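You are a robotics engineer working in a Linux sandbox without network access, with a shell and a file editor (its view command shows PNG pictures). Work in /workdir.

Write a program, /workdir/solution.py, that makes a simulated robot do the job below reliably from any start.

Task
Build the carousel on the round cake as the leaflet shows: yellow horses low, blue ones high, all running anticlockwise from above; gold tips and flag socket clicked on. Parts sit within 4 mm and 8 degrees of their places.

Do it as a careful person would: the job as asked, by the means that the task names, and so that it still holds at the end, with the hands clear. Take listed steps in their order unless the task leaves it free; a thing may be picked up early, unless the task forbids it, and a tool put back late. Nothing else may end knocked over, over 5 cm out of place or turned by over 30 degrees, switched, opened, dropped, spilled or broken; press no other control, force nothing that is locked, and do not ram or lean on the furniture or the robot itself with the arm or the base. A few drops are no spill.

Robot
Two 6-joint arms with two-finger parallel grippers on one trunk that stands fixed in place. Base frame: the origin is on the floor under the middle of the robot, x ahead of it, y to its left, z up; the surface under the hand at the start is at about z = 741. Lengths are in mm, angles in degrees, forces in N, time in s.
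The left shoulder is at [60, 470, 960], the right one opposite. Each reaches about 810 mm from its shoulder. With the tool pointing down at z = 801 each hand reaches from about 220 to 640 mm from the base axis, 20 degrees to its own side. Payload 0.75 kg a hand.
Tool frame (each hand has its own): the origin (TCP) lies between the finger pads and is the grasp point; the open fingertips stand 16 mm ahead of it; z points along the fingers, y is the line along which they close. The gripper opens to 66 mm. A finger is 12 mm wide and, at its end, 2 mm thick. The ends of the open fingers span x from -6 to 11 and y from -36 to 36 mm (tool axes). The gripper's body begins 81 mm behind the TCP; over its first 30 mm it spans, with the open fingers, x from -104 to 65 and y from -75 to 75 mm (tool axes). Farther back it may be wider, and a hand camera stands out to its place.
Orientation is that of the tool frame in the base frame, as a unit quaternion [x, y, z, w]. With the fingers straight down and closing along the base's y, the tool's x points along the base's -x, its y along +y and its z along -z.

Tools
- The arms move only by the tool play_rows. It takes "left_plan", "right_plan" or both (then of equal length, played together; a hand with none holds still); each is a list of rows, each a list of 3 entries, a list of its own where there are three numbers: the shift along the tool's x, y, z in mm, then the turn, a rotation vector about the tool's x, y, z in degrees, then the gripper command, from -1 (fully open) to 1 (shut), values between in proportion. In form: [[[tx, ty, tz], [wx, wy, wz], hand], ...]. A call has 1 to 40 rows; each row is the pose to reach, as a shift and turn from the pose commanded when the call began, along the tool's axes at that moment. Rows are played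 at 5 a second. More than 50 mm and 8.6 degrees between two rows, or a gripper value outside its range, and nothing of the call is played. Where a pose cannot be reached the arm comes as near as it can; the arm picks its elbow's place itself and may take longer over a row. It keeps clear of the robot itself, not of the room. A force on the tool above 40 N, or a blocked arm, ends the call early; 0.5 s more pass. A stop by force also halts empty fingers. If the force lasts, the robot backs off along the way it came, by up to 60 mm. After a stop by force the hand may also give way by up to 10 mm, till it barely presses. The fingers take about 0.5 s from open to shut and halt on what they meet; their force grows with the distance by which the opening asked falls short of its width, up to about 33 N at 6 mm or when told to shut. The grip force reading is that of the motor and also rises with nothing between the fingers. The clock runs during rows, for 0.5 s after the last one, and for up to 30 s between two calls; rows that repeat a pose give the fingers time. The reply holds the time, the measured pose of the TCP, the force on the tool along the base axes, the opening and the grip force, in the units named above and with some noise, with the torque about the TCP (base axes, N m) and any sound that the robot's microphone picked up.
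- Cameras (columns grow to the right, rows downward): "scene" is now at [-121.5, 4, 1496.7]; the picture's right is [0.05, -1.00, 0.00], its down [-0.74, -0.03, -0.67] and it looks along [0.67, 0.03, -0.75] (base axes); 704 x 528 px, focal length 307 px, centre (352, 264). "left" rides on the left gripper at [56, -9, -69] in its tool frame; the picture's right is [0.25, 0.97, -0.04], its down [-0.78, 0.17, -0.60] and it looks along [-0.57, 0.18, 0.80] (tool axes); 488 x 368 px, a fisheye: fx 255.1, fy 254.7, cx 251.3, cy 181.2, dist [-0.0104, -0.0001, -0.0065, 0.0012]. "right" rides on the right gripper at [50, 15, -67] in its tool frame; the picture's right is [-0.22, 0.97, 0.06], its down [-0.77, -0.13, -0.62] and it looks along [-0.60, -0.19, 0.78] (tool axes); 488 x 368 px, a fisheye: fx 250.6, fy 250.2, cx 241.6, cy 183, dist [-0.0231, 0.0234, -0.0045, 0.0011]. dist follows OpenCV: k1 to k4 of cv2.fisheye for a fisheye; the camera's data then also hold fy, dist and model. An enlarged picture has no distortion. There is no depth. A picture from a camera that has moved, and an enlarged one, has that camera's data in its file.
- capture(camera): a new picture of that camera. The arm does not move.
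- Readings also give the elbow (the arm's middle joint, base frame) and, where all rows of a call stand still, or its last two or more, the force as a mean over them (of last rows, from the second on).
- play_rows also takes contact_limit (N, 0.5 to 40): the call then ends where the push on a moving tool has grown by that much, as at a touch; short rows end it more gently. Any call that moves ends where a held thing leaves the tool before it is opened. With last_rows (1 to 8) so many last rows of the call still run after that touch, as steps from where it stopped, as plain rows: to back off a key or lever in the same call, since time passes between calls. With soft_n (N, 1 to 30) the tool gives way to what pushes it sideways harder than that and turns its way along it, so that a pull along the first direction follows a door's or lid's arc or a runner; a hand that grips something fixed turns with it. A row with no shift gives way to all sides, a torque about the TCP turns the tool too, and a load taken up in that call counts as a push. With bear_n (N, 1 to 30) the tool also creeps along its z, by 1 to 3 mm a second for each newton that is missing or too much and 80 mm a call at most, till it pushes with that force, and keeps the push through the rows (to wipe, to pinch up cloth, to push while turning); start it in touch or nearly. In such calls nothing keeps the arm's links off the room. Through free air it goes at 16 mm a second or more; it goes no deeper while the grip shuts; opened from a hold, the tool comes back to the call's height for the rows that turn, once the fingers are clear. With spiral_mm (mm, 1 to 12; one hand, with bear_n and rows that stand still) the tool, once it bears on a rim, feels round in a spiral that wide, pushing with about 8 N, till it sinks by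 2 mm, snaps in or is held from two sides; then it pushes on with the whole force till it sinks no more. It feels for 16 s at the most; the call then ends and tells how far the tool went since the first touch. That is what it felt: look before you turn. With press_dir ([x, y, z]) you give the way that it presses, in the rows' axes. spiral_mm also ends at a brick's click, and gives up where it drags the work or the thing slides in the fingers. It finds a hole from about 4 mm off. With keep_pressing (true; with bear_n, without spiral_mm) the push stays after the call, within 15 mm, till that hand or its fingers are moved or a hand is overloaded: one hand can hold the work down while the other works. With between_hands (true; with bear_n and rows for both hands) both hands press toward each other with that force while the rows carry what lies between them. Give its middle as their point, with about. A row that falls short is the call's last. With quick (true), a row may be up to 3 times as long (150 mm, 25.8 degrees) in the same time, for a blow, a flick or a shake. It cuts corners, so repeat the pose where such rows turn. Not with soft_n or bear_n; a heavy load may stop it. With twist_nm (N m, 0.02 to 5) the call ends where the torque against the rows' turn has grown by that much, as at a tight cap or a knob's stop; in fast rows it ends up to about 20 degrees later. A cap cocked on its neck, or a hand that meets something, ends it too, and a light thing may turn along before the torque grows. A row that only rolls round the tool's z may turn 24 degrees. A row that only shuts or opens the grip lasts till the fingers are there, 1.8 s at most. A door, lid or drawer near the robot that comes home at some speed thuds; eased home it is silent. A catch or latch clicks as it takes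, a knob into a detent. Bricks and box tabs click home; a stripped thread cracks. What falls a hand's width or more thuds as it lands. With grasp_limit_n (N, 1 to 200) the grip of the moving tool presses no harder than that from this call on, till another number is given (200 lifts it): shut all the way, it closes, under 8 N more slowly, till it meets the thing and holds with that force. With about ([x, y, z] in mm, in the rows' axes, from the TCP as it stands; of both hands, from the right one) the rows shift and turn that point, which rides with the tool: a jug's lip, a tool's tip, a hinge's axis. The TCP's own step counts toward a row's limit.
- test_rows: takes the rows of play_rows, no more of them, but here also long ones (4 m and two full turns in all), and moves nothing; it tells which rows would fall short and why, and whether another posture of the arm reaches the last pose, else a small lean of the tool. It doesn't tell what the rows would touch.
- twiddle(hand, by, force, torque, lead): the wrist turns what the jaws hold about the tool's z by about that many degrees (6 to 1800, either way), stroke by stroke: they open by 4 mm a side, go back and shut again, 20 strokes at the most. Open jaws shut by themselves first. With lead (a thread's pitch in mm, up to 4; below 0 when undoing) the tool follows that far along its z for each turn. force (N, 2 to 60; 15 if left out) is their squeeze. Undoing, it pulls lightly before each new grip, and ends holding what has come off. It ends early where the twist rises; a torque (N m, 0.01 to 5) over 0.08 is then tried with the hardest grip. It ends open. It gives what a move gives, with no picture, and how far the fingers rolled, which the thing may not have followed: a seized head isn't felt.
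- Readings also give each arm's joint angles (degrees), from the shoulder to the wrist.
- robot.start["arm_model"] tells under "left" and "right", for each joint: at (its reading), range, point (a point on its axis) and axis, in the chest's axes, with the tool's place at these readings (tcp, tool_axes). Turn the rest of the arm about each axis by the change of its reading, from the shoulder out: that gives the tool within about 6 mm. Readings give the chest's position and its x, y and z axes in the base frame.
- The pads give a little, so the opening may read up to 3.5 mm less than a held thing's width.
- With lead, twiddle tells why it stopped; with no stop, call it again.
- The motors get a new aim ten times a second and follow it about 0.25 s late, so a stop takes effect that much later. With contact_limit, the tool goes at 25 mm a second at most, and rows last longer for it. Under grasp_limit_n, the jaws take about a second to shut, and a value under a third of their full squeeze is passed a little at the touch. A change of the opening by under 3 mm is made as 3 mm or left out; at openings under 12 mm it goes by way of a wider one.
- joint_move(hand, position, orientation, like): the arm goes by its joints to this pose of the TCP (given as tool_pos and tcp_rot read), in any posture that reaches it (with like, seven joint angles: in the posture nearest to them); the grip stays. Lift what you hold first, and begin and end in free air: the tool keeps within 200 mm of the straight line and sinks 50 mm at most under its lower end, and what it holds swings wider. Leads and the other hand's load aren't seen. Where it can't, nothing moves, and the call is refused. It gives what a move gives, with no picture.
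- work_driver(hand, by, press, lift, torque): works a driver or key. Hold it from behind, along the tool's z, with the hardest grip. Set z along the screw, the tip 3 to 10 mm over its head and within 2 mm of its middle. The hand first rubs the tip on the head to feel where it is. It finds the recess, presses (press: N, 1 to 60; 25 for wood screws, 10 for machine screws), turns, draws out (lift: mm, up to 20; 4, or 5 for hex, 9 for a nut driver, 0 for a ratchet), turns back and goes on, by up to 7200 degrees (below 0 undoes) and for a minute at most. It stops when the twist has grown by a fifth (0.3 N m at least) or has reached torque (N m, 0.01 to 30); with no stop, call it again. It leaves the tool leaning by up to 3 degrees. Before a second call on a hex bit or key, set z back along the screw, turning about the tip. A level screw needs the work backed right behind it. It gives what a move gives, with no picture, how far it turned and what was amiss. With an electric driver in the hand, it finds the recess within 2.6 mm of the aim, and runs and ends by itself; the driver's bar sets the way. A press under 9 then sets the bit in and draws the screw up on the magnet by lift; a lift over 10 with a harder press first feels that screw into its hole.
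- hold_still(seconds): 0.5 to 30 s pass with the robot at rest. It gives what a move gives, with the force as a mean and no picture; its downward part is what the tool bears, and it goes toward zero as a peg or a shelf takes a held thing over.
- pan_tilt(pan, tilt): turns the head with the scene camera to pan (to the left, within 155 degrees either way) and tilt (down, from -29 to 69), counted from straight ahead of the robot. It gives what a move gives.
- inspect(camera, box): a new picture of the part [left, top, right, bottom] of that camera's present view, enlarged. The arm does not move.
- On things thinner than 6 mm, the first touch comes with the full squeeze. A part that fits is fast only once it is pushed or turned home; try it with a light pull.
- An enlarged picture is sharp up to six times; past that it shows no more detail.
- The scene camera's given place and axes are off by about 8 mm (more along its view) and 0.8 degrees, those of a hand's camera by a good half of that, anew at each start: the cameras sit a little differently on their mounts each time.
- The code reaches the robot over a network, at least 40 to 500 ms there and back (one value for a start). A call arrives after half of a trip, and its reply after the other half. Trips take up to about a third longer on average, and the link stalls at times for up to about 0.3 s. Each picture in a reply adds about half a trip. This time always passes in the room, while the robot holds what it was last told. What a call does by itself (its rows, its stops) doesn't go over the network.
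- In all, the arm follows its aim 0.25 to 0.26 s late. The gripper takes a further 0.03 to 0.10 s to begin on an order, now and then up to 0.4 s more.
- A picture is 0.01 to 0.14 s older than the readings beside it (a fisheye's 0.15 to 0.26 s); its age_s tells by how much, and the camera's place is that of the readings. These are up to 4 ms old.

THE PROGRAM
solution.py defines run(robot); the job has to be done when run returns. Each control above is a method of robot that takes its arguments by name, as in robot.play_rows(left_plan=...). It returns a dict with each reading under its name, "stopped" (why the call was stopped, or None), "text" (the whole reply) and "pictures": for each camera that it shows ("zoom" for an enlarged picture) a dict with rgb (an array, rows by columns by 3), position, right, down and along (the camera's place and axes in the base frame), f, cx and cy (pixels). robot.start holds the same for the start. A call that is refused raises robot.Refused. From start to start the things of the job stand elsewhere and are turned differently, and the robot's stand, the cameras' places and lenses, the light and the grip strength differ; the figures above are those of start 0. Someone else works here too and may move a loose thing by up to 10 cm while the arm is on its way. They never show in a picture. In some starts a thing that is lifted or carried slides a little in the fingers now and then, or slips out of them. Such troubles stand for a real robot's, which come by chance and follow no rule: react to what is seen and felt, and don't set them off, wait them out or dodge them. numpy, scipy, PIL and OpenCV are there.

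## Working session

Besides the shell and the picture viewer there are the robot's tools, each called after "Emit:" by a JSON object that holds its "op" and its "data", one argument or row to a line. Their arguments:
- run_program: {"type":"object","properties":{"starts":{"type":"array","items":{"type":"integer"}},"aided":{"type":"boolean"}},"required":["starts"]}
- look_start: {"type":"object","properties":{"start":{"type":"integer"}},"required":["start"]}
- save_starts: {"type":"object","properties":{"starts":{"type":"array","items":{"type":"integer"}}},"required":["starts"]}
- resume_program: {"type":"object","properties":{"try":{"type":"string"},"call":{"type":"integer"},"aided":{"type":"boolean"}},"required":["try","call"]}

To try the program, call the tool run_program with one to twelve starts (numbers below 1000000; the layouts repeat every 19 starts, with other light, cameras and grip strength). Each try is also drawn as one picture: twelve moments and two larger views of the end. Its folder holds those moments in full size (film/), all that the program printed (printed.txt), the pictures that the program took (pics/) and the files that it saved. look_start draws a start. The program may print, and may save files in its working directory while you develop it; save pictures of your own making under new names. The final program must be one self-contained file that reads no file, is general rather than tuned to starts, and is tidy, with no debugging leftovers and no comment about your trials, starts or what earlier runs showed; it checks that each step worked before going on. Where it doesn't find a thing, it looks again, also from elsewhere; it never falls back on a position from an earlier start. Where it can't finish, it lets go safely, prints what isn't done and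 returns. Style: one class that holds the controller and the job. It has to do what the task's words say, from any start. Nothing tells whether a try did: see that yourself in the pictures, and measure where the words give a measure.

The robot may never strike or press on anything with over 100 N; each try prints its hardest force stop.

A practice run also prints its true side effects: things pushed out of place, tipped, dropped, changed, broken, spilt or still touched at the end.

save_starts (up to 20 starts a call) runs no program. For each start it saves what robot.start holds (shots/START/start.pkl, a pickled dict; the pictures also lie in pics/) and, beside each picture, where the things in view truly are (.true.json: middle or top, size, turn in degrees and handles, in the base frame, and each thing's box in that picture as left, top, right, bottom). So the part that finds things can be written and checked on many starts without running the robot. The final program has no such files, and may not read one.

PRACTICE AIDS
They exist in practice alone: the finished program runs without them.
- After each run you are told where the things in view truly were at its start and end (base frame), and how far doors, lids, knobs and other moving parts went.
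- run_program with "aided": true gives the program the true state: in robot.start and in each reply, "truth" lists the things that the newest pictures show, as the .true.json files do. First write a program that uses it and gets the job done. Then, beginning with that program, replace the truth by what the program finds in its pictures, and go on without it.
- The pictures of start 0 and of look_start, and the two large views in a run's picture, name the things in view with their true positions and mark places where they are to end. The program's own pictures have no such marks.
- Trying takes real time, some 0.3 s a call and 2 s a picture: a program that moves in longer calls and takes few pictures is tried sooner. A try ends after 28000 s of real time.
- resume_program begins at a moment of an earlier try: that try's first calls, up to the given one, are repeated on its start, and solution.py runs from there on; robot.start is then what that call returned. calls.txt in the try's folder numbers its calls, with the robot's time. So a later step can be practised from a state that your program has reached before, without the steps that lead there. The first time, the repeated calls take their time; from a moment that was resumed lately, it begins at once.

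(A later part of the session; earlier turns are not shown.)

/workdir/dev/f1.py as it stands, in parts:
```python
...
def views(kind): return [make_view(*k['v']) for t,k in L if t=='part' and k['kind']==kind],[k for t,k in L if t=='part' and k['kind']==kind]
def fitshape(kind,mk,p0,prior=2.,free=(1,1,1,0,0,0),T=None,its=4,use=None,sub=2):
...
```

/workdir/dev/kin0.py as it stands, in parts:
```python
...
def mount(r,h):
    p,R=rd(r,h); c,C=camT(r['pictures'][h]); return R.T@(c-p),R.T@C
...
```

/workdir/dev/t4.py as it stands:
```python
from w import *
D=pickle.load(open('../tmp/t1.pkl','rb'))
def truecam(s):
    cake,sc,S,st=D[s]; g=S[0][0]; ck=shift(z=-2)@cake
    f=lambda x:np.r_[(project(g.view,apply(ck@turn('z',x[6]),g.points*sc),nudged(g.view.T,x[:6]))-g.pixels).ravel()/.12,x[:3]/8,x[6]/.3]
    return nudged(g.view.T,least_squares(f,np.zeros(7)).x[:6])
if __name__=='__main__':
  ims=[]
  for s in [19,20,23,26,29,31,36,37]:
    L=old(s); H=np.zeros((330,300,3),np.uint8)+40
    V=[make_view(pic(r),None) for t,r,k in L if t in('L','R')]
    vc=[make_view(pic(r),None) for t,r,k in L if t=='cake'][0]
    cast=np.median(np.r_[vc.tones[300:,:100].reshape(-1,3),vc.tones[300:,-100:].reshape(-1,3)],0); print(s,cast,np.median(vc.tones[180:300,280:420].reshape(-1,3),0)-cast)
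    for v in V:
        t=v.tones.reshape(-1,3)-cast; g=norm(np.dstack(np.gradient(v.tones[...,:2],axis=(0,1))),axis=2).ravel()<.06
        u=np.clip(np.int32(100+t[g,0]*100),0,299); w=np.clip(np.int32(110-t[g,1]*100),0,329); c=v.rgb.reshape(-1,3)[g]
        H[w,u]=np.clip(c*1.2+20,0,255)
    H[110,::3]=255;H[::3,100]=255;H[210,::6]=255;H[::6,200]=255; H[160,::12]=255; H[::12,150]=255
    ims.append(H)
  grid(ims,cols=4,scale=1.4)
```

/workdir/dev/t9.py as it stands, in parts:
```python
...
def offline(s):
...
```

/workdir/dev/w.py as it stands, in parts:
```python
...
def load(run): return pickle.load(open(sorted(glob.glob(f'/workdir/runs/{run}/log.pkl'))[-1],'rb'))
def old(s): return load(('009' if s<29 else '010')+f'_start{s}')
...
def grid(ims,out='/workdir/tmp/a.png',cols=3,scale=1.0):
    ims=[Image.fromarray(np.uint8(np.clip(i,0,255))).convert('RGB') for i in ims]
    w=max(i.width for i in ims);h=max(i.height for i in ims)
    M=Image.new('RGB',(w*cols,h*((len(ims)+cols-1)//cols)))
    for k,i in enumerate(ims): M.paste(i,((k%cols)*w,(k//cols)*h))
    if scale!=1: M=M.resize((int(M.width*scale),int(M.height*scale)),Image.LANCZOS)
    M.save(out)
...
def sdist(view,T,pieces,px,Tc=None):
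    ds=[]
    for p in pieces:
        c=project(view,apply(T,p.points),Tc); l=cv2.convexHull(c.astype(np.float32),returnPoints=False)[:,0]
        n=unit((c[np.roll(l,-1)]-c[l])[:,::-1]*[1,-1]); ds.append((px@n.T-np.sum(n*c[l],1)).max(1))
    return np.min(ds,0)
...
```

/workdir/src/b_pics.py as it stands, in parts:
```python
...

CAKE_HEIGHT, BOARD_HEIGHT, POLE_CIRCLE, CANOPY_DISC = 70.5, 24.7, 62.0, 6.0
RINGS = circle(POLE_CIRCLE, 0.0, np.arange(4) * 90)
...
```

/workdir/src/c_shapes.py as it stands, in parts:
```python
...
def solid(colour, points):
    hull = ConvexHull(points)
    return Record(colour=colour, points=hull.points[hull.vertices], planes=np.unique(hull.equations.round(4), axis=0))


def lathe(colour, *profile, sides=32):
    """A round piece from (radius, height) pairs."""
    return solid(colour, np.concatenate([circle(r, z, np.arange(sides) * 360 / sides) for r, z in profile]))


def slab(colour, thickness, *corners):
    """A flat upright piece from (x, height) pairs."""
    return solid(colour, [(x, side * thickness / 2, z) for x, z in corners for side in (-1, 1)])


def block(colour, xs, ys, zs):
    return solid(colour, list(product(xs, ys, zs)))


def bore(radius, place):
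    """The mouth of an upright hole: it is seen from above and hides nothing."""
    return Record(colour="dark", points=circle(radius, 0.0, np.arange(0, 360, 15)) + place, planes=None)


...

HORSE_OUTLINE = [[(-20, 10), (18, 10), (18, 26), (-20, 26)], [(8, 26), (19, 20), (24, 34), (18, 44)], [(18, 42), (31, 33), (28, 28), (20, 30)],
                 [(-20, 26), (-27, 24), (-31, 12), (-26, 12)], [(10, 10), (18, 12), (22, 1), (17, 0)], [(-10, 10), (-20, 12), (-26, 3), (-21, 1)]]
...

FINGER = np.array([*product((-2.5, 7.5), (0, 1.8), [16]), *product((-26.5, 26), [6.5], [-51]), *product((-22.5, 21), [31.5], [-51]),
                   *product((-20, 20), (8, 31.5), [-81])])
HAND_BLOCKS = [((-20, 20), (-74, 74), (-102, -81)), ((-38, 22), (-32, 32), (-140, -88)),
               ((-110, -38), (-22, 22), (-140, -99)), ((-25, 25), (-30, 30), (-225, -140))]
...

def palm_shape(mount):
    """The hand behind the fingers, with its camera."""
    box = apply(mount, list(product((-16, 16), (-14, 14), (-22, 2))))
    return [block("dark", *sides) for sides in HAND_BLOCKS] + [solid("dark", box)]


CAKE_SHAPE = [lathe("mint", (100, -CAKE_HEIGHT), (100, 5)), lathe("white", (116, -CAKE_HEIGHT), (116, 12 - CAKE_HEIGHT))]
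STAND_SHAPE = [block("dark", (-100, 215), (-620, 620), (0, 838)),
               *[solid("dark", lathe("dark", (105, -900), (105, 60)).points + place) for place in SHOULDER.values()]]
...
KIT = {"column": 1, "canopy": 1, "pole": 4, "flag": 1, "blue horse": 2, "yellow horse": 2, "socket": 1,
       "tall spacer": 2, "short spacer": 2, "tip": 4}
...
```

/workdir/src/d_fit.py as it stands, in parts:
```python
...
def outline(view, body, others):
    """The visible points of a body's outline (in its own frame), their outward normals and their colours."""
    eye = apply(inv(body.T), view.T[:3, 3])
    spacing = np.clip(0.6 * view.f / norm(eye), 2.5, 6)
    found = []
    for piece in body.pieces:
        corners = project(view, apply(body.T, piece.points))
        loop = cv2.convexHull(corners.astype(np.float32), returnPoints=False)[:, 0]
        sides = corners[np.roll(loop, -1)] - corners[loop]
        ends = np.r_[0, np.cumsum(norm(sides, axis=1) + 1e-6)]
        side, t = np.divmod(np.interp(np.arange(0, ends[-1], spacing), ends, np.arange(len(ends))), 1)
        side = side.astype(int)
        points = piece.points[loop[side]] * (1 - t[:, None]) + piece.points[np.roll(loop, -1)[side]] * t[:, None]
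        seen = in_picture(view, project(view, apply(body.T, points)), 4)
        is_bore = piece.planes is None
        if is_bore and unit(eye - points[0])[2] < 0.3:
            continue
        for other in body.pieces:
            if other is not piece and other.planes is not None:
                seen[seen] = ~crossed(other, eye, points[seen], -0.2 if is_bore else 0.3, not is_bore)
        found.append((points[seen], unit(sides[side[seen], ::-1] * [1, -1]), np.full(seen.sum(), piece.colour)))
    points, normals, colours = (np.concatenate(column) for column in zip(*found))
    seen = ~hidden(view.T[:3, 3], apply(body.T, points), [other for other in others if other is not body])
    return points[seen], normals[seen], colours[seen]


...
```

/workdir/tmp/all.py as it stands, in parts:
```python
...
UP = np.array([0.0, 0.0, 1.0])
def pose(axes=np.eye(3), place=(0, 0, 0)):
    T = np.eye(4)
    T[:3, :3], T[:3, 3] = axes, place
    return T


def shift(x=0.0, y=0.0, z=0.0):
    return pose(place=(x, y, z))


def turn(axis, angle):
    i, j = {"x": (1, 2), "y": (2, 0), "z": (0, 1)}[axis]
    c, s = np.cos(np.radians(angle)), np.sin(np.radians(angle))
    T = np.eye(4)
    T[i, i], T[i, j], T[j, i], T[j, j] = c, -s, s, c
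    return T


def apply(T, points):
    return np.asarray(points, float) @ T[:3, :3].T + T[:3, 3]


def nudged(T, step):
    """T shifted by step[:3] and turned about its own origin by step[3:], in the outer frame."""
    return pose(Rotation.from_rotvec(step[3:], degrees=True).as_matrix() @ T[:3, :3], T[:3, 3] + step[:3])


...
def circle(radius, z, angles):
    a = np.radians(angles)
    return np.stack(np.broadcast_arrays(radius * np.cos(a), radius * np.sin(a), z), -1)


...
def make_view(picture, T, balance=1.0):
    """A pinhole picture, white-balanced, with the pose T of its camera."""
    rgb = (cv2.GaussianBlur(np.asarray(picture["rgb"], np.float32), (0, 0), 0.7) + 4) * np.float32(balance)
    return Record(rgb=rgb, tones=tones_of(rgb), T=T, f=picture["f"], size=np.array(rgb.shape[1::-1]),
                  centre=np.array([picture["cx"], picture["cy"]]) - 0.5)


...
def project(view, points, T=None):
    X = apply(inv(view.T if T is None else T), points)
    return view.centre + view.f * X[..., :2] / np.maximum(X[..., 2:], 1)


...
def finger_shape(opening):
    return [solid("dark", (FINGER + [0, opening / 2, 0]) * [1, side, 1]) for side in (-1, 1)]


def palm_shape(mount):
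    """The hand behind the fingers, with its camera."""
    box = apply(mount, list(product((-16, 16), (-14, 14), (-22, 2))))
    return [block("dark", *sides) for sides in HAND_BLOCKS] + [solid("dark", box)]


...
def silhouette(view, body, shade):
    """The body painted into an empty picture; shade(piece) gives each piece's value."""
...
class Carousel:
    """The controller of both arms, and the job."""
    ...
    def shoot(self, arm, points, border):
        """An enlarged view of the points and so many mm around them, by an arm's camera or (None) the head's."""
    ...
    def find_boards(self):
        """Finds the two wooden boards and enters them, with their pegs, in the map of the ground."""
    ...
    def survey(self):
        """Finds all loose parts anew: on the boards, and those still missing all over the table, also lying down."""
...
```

View /workdir/tmp/a.png

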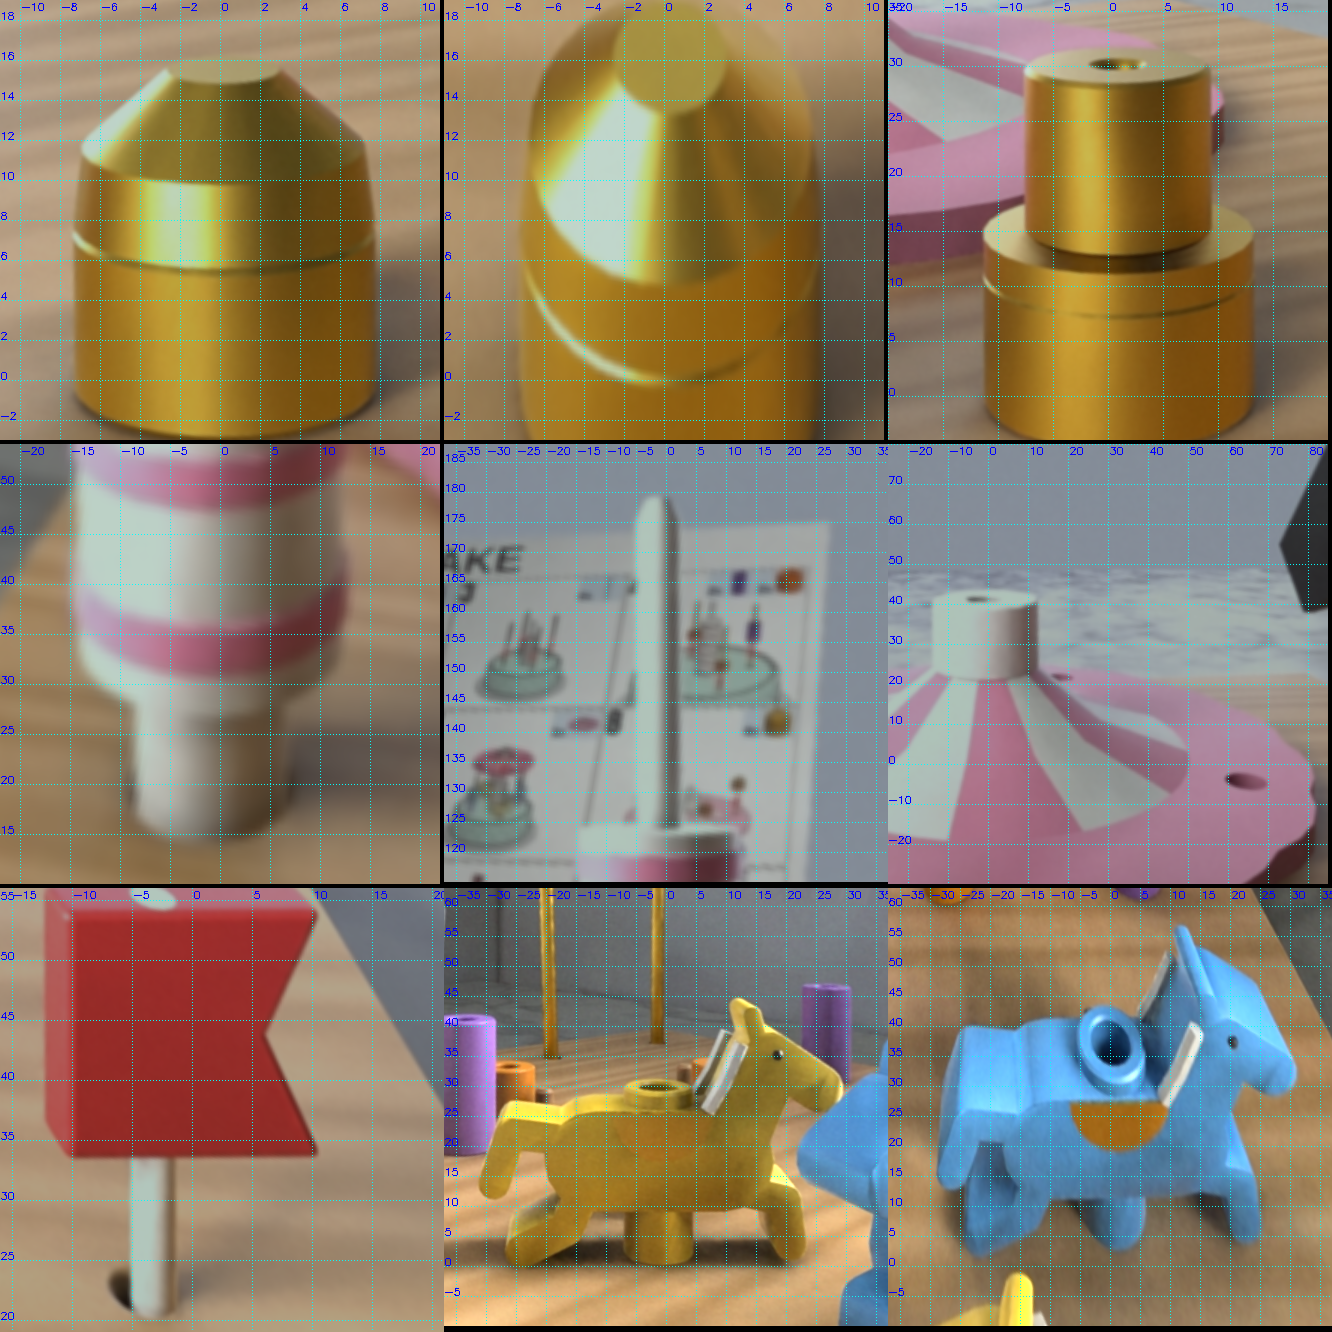

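```bash
cd /workdir && python - <<'E'
s=open('src/c_shapes.py').read()
a=s.index('HORSE_OUTLINE ='); b=s.index('FINGER =')
s=s[:a]+'''# Body, neck, head, ear, tail and legs, each between two discs (x, height, radius); the horse runs along x.
HORSE_LIMBS = [((-11, 17.8, 8.5), (10.5, 17.8, 8.5)), ((12, 22, 6.5), (16, 35, 4.8)), ((16.5, 35.5, 4.8), (27, 29, 3)),
               ((14.5, 39, 2), (12.8, 43.3, 1)), ((-18, 22, 2.2), (-25, 22.5, 2.2)), ((-25, 22.5, 2.2), (-28, 13.5, 2.3)),
               ((-13, 11, 3), (-23, 2.7, 2.6)), ((15, 12, 2.6), (20.5, 3, 2.6))]


def horse_shape(colour):
    limbs = [np.concatenate([circle(r, 0, np.arange(0, 360, 30))[:, :2] + (x, z) for x, z, r in discs]) for discs in HORSE_LIMBS]
    return [slab(colour, 11.2, *corners) for corners in limbs] + [lathe(colour, (5.9, 0), (5.9, 28.5)), bore(3.6, (0, 0, 28))]


def spacer_shape(colour, height):
    return [lathe(colour, (7.6, 0), (8.1, 0.5), (8.1, height - 0.5), (7.6, height)), bore(3.6, (0, 0, height - 0.5))]


SHAPES = {
    "column": [lathe("white", (6, 0), (8.1, 3), (8.1, 33.2)), lathe("striped", (13.4, 33.2), (13.4, 125.5)),
               lathe("white", (3.8, 125.5), (3.8, 176), (2.2, 179.6))],
    "pole": [lathe("gold", (1.4, 0), (2.85, 2.8), (2.85, 139.7), (1.4, 142.5), sides=24)],
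    "short spacer": spacer_shape("orange", 13.3),
    "tall spacer": spacer_shape("purple", 32.3),
    "yellow horse": horse_shape("yellow"),
    "blue horse": horse_shape("blue"),
    "canopy": [lathe("pink", (75.7, 0), (75.7, CANOPY_DISC), sides=48), lathe("striped", (49, CANOPY_DISC), (13.3, 26)),
               lathe("white", (13.3, 26), (13.3, 41.8)), bore(4.6, (0, 0, 41.5)), *[bore(4.2, ring + CANOPY_DISC * UP) for ring in RINGS]],
    "tip": [lathe("gold", (7.55, 0), (7.55, 7.8), (7.1, 12.3), (2.85, 16.15))],
    "socket": [lathe("gold", (12.35, 0), (12.35, 15.2)), lathe("gold", (8.5, 15.2), (8.5, 29.8), (8, 30.4)), bore(2.1, (0, 0, 29.9))],
    "flag": [lathe("white", (0.8, 0), (1.65, 2), (1.65, 33.3), sides=16),
             *[slab("red", 4.7, (-6, z), (15.6, z), (11, 43.2), (-6, 43.2)) for z in (33.3, 53.1)]],
}

'''+s[b:]
open('src/c_shapes.py','w').write(s)
s=open('src/b_pics.py').read().replace('70.5, 24.7, 62.0, 6.0','70.5, 24.4, 62.0, 5.7'); open('src/b_pics.py','w').write(s)
s=open('src/d_fit.py').read().replace("-0.2 if is_bore","-0.7 if is_bore"); open('src/d_fit.py','w').write(s)
E
cd dev; cat > f4.py <<'E'
from f1 import *
import w
def mk(col):
    def f(p):
        limbs=[np.concatenate([circle(r, 0, np.arange(0, 360, 30))[:, :2] + (x, z) for x, z, r in d]) for d in p[4:].reshape(-1,2,3)]
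        return [slab(col,p[0],*c) for c in limbs]+[lathe(col,(p[1],0),(p[1],p[2])),bore(p[3],(0,0,p[2]-.5))]
    return f
p=np.r_[11.2,5.9,28.5,3.6,np.ravel(HORSE_LIMBS)]; ims=[]
for col in('yellow','blue'):
    p,T,im=fitshape(col+' horse',mk(col),p,prior=.7 if col=='yellow' else .25,free=(1,1,.3,0,0,1),its=3,sub=3); ims+=im
V,K=views('flag'); T=nudged(K[0]['T'],np.r_[-0.7,-1.72,-1.42,1.64,5.45,-5.01])@turn('z',180)
ims+=fitshape('flag',lambda p:[lathe("white", (1, 0), (p[0], 2), (p[0], p[1]), sides=16), *[slab("red", p[5], (p[2], z), (p[3], z), (p[4], 43.2), (p[2],43.2)) for z in (p[1],53.1)]],[1.65,33.3,-6,15.6,11,4.7],free=(1,1,1,1,1,3),T=T)[2]
fitshape('column',lambda p:[lathe("white", (6, 0), (p[0], 3), (p[0], p[1])), lathe("striped", (p[2], p[1]), (p[2], p[3])),lathe("white", (p[4], p[3]), (p[4], 176), (2.2, 179.6))],[8.1,33.2,13.4,125.5,3.8],free=(1,1,1,1,1,0))
grid(ims,cols=4,scale=.75)
E
time python f4.py
```

```text
yellow horse [ 12.17   5.97  29.13   3.51 -11.48  17.94   8.6   10.34  17.82   8.56  11.99  21.99   6.21  17.88  34.7    5.31  16.78  36.08   4.63  26.69  30.18   3.98  16.1   39.19   1.78  14.96  42.71   1.32
 -18.04  21.77   2.71 -24.99  22.6    2.74 -25.59  22.66   2.51 -28.44  14.05   2.64 -12.51   9.57   2.73 -23.68   2.46   2.59  18.06  11.84   3.17  21.82   3.92   2.86] q [0.87 0.98 0.94 0.88] rms 0.19 z-lvl -0.31 moved [ 1.08  0.7  -0.3   0.    0.   -0.46]
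   cams [0.64 0.14 0.3  0.59] [0.06 0.17 0.06 0.08]
blue horse [ 12.33   6.    29.04   3.56 -11.55  17.87   8.59  10.53  17.67   8.51  12.25  21.88   5.97  18.22  34.58   5.04  16.92  36.08   4.53  26.66  30.26   3.98  16.06  39.17   1.7   15.13  42.71   1.46
 -18.05  21.69   2.63 -25.    22.5    2.65 -25.76  22.67   2.68 -28.54  14.09   2.76 -12.37   8.37   2.7  -23.89   2.58   2.82  20.12  11.2    3.37  21.93   3.68   2.69] q [0.93 0.8  0.94 0.94] rms 0.18 z-lvl -0.09 moved [ 1.91  1.25 -0.09  0.    0.   -0.97]
   cams [0.47 0.16 0.23 0.27] [0.14 0.07 0.07 0.07]
flag [ 1.44 32.55 -7.93 13.43  8.87  4.18] q [0.99 0.78 0.92 0.71] rms 0.11 z-lvl -19.53 moved [ -0.58  -0.48  -0.6   -6.49  -9.14 174.12]
   cams [0.39 0.55 0.65 0.15] [0.06 0.13 0.09 0.05]
column [  7.68  34.73  13.55 124.95   3.79] q [0.88 0.87 1.   0.78] rms 0.40 z-lvl -19.11 moved [-2.01 -0.27 -0.17  0.27  0.91 -0.  ]
   cams [0.38 0.66 1.74 0.26] [0.32 0.31 0.35 0.05]
real	0m24.869s
user	0m24.497s
sys	0m0.222s
```

View /workdir/tmp/a.png

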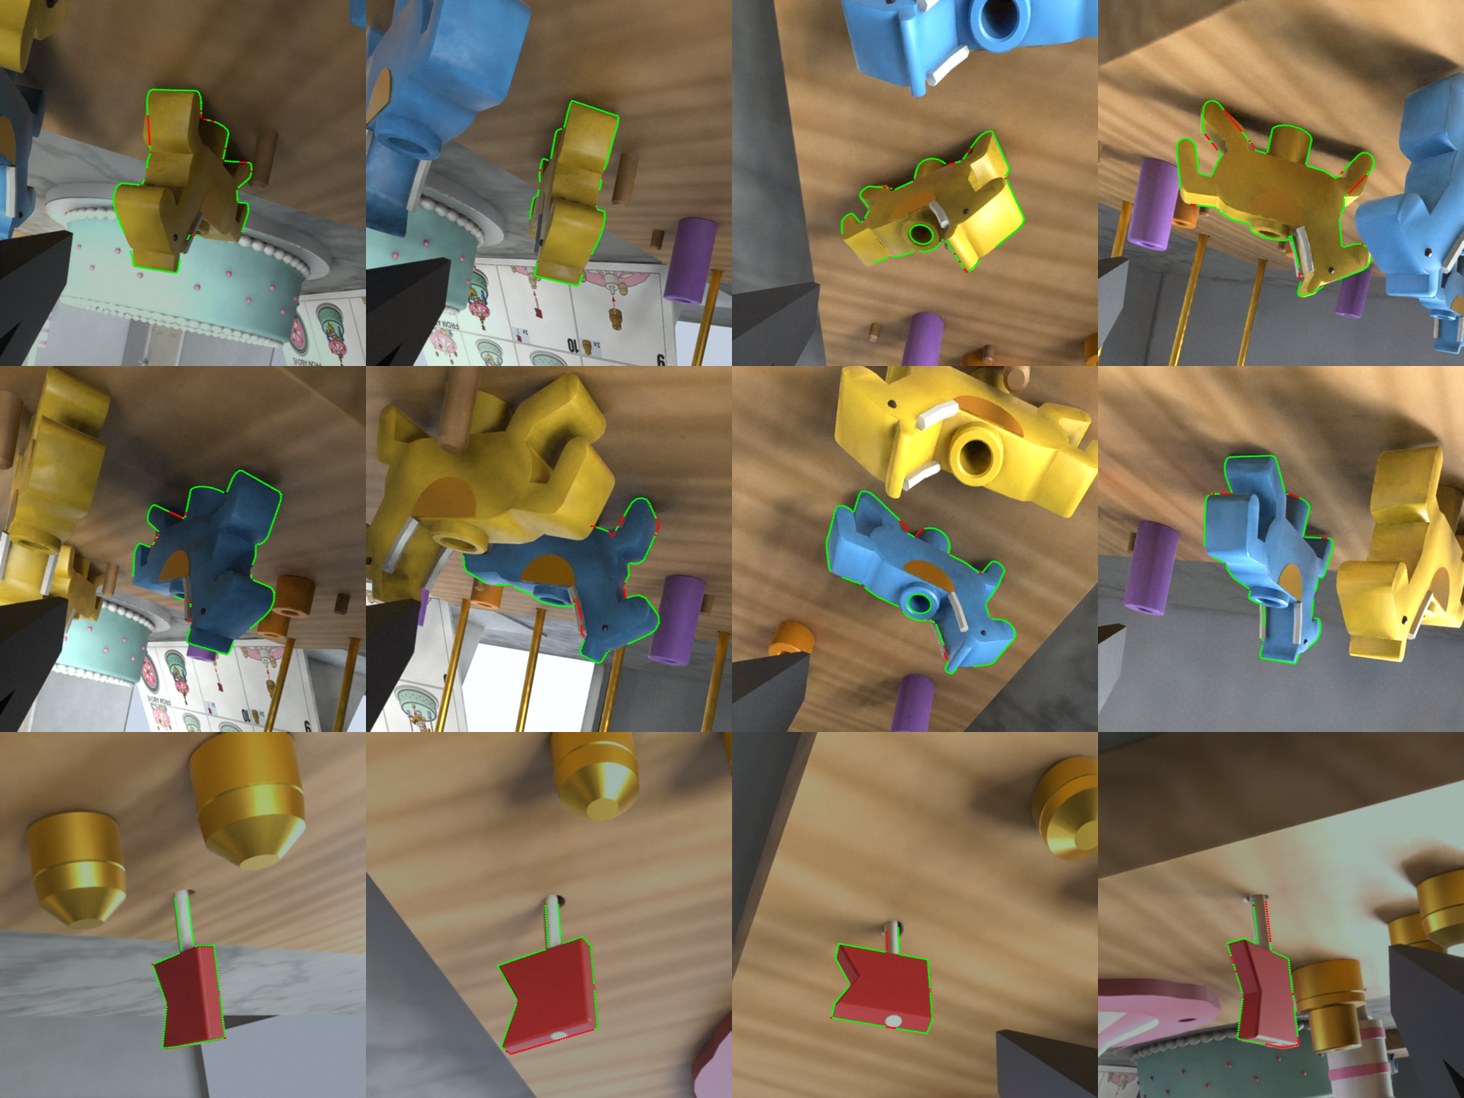

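```bash
cd /workdir/dev; cat > f5.py <<'E'
from f1 import *
exec(open('f4.py').read().split('p=np.r_')[0])
p=np.r_[12.3,6,29,3.56,-11.5,17.8,8.6,10.5,17.7,8.5,12.2,21.9,6,18.2,34.6,5,16.9,36.1,4.5,26.7,30.3,4,16,39.2,1.7,15.1,42.7,1.45,-18,21.7,2.65,-25.4,22.6,2.65,-25.6,22.6,2.65,-28.5,14.1,2.7,
 -13,12,2.8,-17,5.5,2.8,-17,5.5,2.8,-23.9,2.7,2.7,14,14,2.8,20.8,10.5,2.8,20.8,10.5,2.8,21.9,3.5,2.7]
for col in('yellow','blue','yellow'):
    p,T,im=fitshape(col+' horse',mk(col),p,prior=.35,free=(1,1,.3,0,0,1),its=3,sub=3)
ims=[]
for t,k in L:
    if t=='hand':
        v=make_view(*k['v']); b=Record(T=k['hand'],pieces=finger_shape(k['w'])+palm_shape(cal['mount'][1])); im=np.uint8(np.clip(255*(v.rgb/255)**.5,0,255))
        for q in b.pieces: cv2.polylines(im,[np.int32(cv2.convexHull(np.float32(project(v,apply(b.T,q.points)))))],True,(0,255,0),1,cv2.LINE_AA)
        ims.append(im)
grid(ims[::2]+ims[1::2],cols=3)
E
time python f5.py
```

```text
yellow horse [ 12.21   5.96  29.18   3.53 -11.41  17.92   8.63  10.46  17.77   8.56  12.04  21.98   6.2   18.1   34.66   5.31  17.04  36.05   4.43  26.65  30.25   4.1   15.93  39.2    1.74  15.48  42.73   1.4
 -18.    21.74   2.72 -25.4   22.63   2.73 -25.66  22.62   2.62 -28.49  14.05   2.63 -13.14  12.07   2.69 -17.04   5.53   3.02 -16.9    5.     2.63 -23.8    2.66   2.76  13.95  13.91   2.81  20.81
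  10.53   2.87  20.84  10.51   2.73  21.85   3.63   2.73] q [0.92 0.98 0.98 0.96] rms 0.13 z-lvl -0.53 moved [ 1.36  0.45 -0.53  0.    0.   -0.41]
   cams [0.38 0.15 0.18 0.28] [0.16 0.12 0.07 0.07]
blue horse [ 12.39   6.04  28.94   3.56 -11.53  17.81   8.6   10.5   17.7    8.53  12.17  21.89   5.91  18.87  34.42   4.68  17.91  35.99   4.    26.61  30.24   4.04  16.    39.21   1.61  15.17  42.72   1.47
 -18.01  21.63   2.61 -25.41  22.53   2.62 -25.77  22.65   2.74 -28.54  14.07   2.78 -13.16  12.08   2.64 -16.99   5.51   3.01 -17.03   5.54   2.75 -23.83   2.66   2.87  13.85  13.6    2.79  20.85
  10.62   2.95  20.89  10.51   2.67  21.9    3.62   2.71] q [0.99 0.89 0.98 0.92] rms 0.13 z-lvl -0.19 moved [ 2.1   1.24 -0.19  0.    0.   -0.96]
   cams [0.37 0.15 0.22 0.07] [0.15 0.07 0.05 0.11]
yellow horse [ 12.21   5.98  29.14   3.54 -11.43  17.93   8.63  10.47  17.76   8.55  11.89  22.05   6.3   18.53  34.59   5.    17.94  36.04   4.05  26.64  30.25   4.12  16.03  39.22   1.55  15.45  42.67   1.45
 -17.99  21.73   2.72 -25.4   22.62   2.73 -25.7   22.63   2.64 -28.53  14.03   2.64 -13.31  12.15   2.44 -16.85   5.41   2.91 -16.95   5.3    2.63 -23.64   2.58   2.85  13.79  13.43   2.91  20.88
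  10.61   3.04  20.89  10.51   2.67  21.88   3.64   2.75] q [0.94 0.99 0.99 0.96] rms 0.14 z-lvl -0.54 moved [ 1.45  0.45 -0.54  0.    0.   -0.39]
   cams [0.42 0.17 0.19 0.28] [0.13 0.1  0.05 0.07]
real	0m37.591s
user	0m36.977s
sys	0m0.209s
```

View /workdir/tmp/a.png

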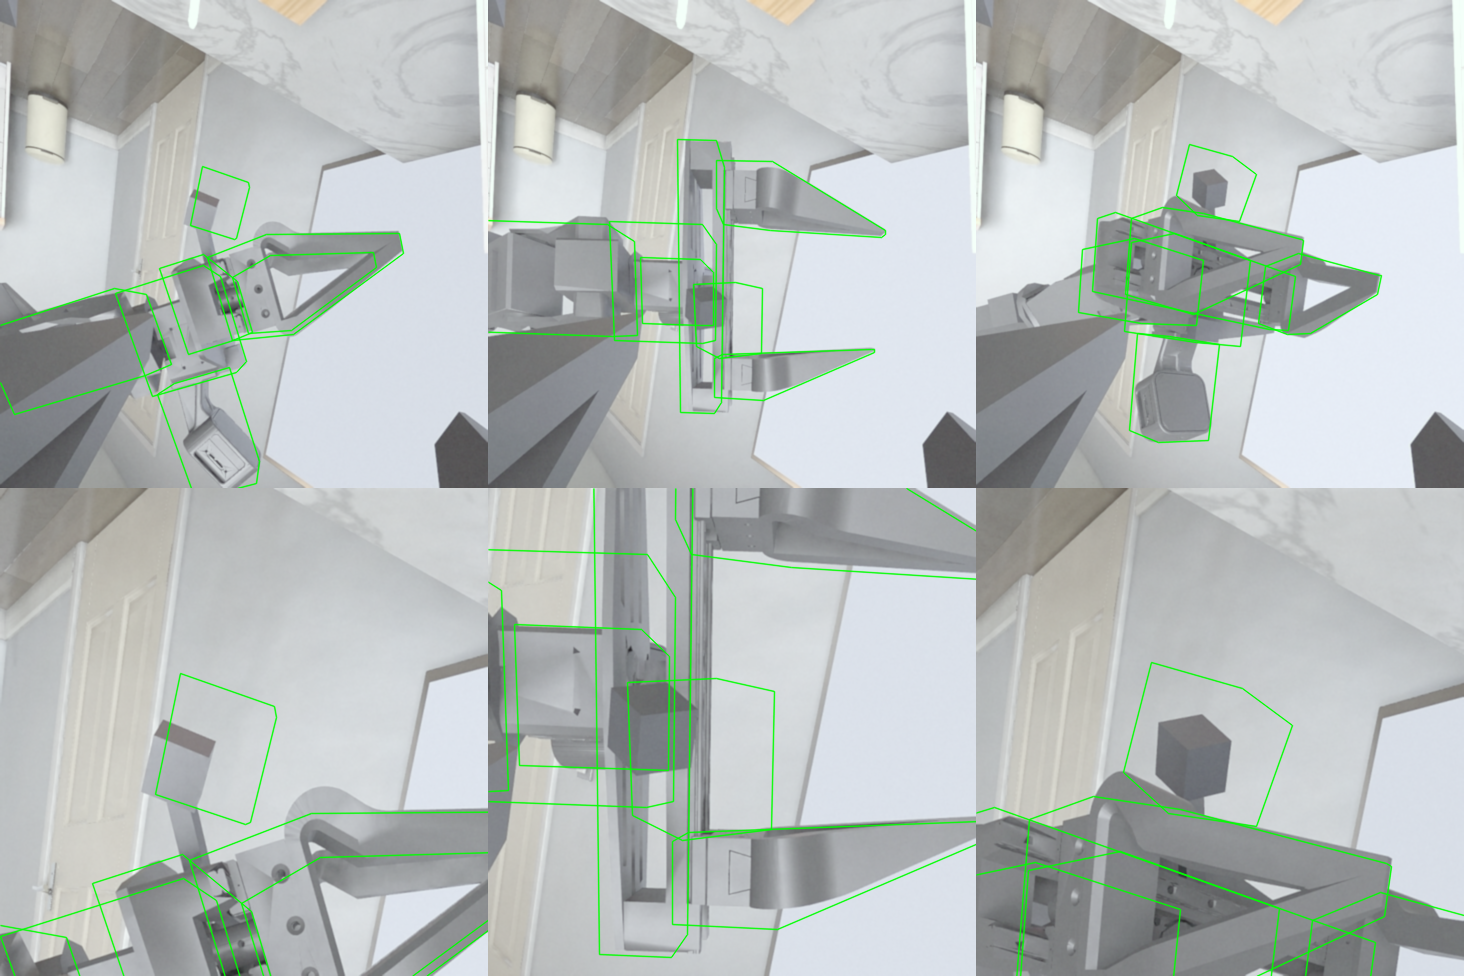

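```bash
cd /workdir && python - <<'E'
s=open('src/c_shapes.py').read()
a=s.index('HORSE_LIMBS ='); b=s.index('def horse_shape')
s=s[:a]+'''HORSE_LIMBS = [((-11.5, 17.9, 8.6), (10.5, 17.7, 8.5)), ((12, 22, 6.1), (18.7, 34.5, 4.9)), ((17.9, 36, 4), (26.6, 30.2, 4.1)),
               ((16, 39.2, 1.6), (15.3, 42.7, 1.5)), ((-18, 21.7, 2.7), (-25.6, 22.6, 2.7)), ((-25.6, 22.6, 2.7), (-28.5, 14, 2.7)),
               ((-13.2, 12, 2.7), (-17, 5.4, 2.8)), ((-17, 5.4, 2.7), (-23.7, 2.8, 2.8)),
               ((13.8, 13.5, 2.8), (20.9, 10.5, 2.9)), ((20.9, 10.5, 2.7), (21.9, 3.6, 2.7))]


'''+s[b:]
s=s.replace('slab(colour, 11.2, *corners) for corners in limbs] + [lathe(colour, (5.9, 0), (5.9, 28.5)), bore(3.6, (0, 0, 28))]','slab(colour, 12.3, *corners) for corners in limbs] + [lathe(colour, (6, 0), (6, 29)), bore(3.6, (0, 0, 28.5))]')
s=s.replace('(-6, z), (15.6, z), (11, 43.2), (-6, 43.2)','(-7.7, z), (13.8, z), (9.1, 43.2), (-7.7, 43.2)').replace('slab("red", 4.7','slab("red", 4.5')
s=s.replace('(8.1, 3), (8.1, 33.2)), lathe("striped", (13.4, 33.2), (13.4, 125.5)),\n               lathe("white", (3.8, 125.5)','(7.6, 3), (7.6, 34.5)), lathe("striped", (13.5, 34.5), (13.5, 125)),\n               lathe("white", (3.8, 125)')
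s=s.replace('''*product((-26.5, 26), [6.5], [-51]), *product''','''*product((-29.7, 28.5), [7.4], [-60]), *product''')
s=s.replace('(-74, 74), (-102, -81)','(-74, 74), (-102, -79)')
open('src/c_shapes.py','w').write(s)
E
cd dev; cat > f6.py <<'E'
from f1 import *
H=[k for t,k in L if t=='hand'][1::2]; M=cal['mount'][1]
V=[make_view(*k['v']) for k in H]
E=[np.array([(161,232),(214,253),(200,322),(143,297),(153,246)]),np.array([(610-488,200),(662-488,195),(697-488,220),(686-488,281),(638-488,286),(608-488,252)]),np.array([(1159-976,231),(1201-976,227),(1231-976,253),(1226-976,305),(1186-976,311),(1156-976,282)])]
def f(x): return np.concatenate([sdist(v,k['hand']@M@shift(*x[:3]),[Record(points=np.array(list(product(*[(-a,a) for a in x[3:]]))))],e) for v,k,e in zip(V,H,E)])
so=least_squares(f,[0,0,-17,8,8,8]); print(so.x,so.fun, apply(M,so.x[:3]),M[:3,3])
c=Carousel(type('R',(),{'start':old(27)[0][1]})); print(c.arms[1].mount[:3,3],apply(inv(c.arms[1].mount)@M,so.x[:3]))
print(np.array([Carousel(type('R',(),{'start':old(s)[0][1]})).arms[i].mount[:3,3] for s in range(19,28) for i in (0,1)]).T)
E
python f6.py
```

```text
[ -6.11   6.11 -20.     8.59   8.83   7.55] [ 2.34  0.8   0.38 -0.74 -0.54  0.03  2.94  1.09 -1.52 -0.65 -0.87  6.96  2.17 -6.11 -2.24 -0.42 -3.8 ] [ 52.6   12.41 -82.44] [ 45.68  17.19 -62.35]
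[ 45.59  16.81 -67.3 ] [ -5.8    3.22 -15.93]
[[ 48.97  56.81  46.94  46.3   49.2   48.5   55.24  48.75  52.41  57.42  53.38  47.35  53.38  53.14  54.31  52.48  50.84  45.59]
 [-10.68  16.01 -17.66  19.41 -18.73  13.86  -9.12  13.82  -7.58  12.14  -8.84   6.96 -11.85  11.68 -19.95  18.07 -11.82  16.81]
 [-63.01 -70.03 -68.37 -69.22 -67.13 -69.85 -66.73 -65.19 -69.01 -70.33 -69.3  -67.43 -62.98 -65.75 -67.12 -68.61 -67.67 -67.3 ]]
```

```bash
cd /workdir && python - <<'E'
s=open('src/c_shapes.py').read()
a=s.index('def palm_shape'); b=s.index('CAKE_SHAPE =')
s=s[:a]+'''def palm_shape(mount):
    """The hand behind the fingers, and its small camera on a stalk."""
    y = 13 * np.sign(mount[1, 3])
    camera = apply(pose(mount[:3, :3], (53, y, -82)), list(product((-9, 9), repeat=3)))
    return [block("dark", *sides) for sides in HAND_BLOCKS + [((20, 48), (y - 5, y + 5), (-94, -80))]] + [solid("dark", camera)]


'''+s[b:]
open('src/c_shapes.py','w').write(s)
E
cd dev; cat > t10.py <<'E'
from t9 import *
import w
KIT['short spacer']=0; KIT['tip']=6
for s in range(19,38):
    c,st=offline(s); c.find_boards(); c.survey(); o=[]
    tt=[t['centre'] for t in st['truth'] if 'short' in t['name']]
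    for p in c.parts:
        if p.kind=='tip':
            v=c.shoot(None,p.T[:3,3],0); m=cv2.erode(silhouette(v,p,lambda q:1),np.ones((3,3)))>0; t=v.tones[m]; h=np.degrees(np.arctan2(t[:,1],t[:,0]))
            o.append((np.median(h),'%s%.0f/%.0f'%('S' if tt and min(norm(p.T[:2,3]-x[:2]) for x in tt)<8 else '',-np.median(h),-np.percentile(h,15))))
    print(s,' '.join(x[1] for x in sorted(o)[::-1]),'|',' '.join('%s%d/%d'%(p.kind[:2],p.likeness*100,p.quality*100) for p in c.parts if p.kind in('canopy','socket')),min(p.likeness for p in c.parts if p.kind=='tip').__round__(2),len(c.parts))
E
python t10.py
```

```text
19 S55/64 S56/63 66/72 77/81 77/80 77/80 | ca59/96 so86/100 0.62 20
20 S67/70 S68/74 74/76 76/81 76/83 76/82 | so76/98 0.58 19
21 S60/69 S61/71 67/70 74/80 74/82 74/80 | ca62/97 so81/100 0.66 20
22 S65/73 S66/73 72/79 72/79 72/79 73/79 | so75/98 0.76 19
23 S61/64 S62/65 70/73 71/78 71/79 72/79 | so81/100 0.67 19
24 S57/62 S58/63 72/77 72/77 72/77 72/77 | so86/100 0.72 19
25 69/71 74/79 74/79 75/78 75/78 | ca55/94 so74/98 0.58 19
26 S63/64 S63/64 74/77 76/86 76/86 78/87 | ca62/99 so83/99 0.62 20
27 S67/72 S67/71 70/72 76/82 76/81 76/82 | ca61/100 so83/100 0.63 20
28 66/73 66/72 66/72 66/72 69/72 | ca59/96 so78/97 0.63 19
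29 S61/64 S62/65 68/70 69/75 69/76 69/76 | ca59/98 so78/100 0.66 20
30 S62/68 S64/71 77/80 78/83 78/82 78/82 | ca61/98 so85/100 0.77 20
31 59/65 74/77 75/78 75/77 75/77 | ca60/99 so83/100 0.59 19
32 S64/68 S64/68 75/80 75/81 75/80 75/80 | so82/100 0.76 19
33 64/70 73/75 73/75 73/80 74/79 | so75/100 0.58 18
34 55/57 57/59 73/79 73/79 74/81 74/80 | ca60/98 so83/100 0.6 20
35 S55/60 S56/60 65/67 71/77 71/76 72/77 | ca62/98 so84/99 0.57 20
36 S66/70 S68/70 74/75 74/87 75/90 76/88 | ca65/99 so75/100 0.64 20
37 S66/69 S66/69 78/91 78/86 79/90 79/90 | ca62/99 so73/99 0.66 20
```

```bash
cd /workdir/dev; python - <<'E'
from w import *
print([t for t,*_ in old(25)][:12], set(t for t,*_ in old(25)))
for r in ('002_start0','003_start0','004_start0','006_start0','007_start0','008_start0'):
    try: print(r,sorted(set(str(t)[:14] for t,*_ in load(r)))[:40])
    except Exception as e: print(r,e)
E
```

```text
['start', 'scene', 'cake', 'leaflet', 'L', 'R', 'jm', 'cal', 'jm', 'cal', 'jm', 'cal'] {'cake', 'parts', 'leaflet', 'scene', 'jm', 'R', 'L', 'cal', 'start', 'finger'}
002_start0 list index out of range
003_start0 ['hand', 'x_against', 'x_against_z', 'x_along', 'x_along_z', 'x_along_zc', 'y_against', 'y_against_z', 'y_along', 'y_along_z']
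004_start0 ['big', 'hold', 'jm', 'start', 'step']
006_start0 list index out of range
007_start0 ['canopy', 'column', 'flag', 'horse', 'jm', 'poletop', 'socket', 'spacer', 'start', 'step', 'stepz', 'tips']
008_start0 list index out of range
```

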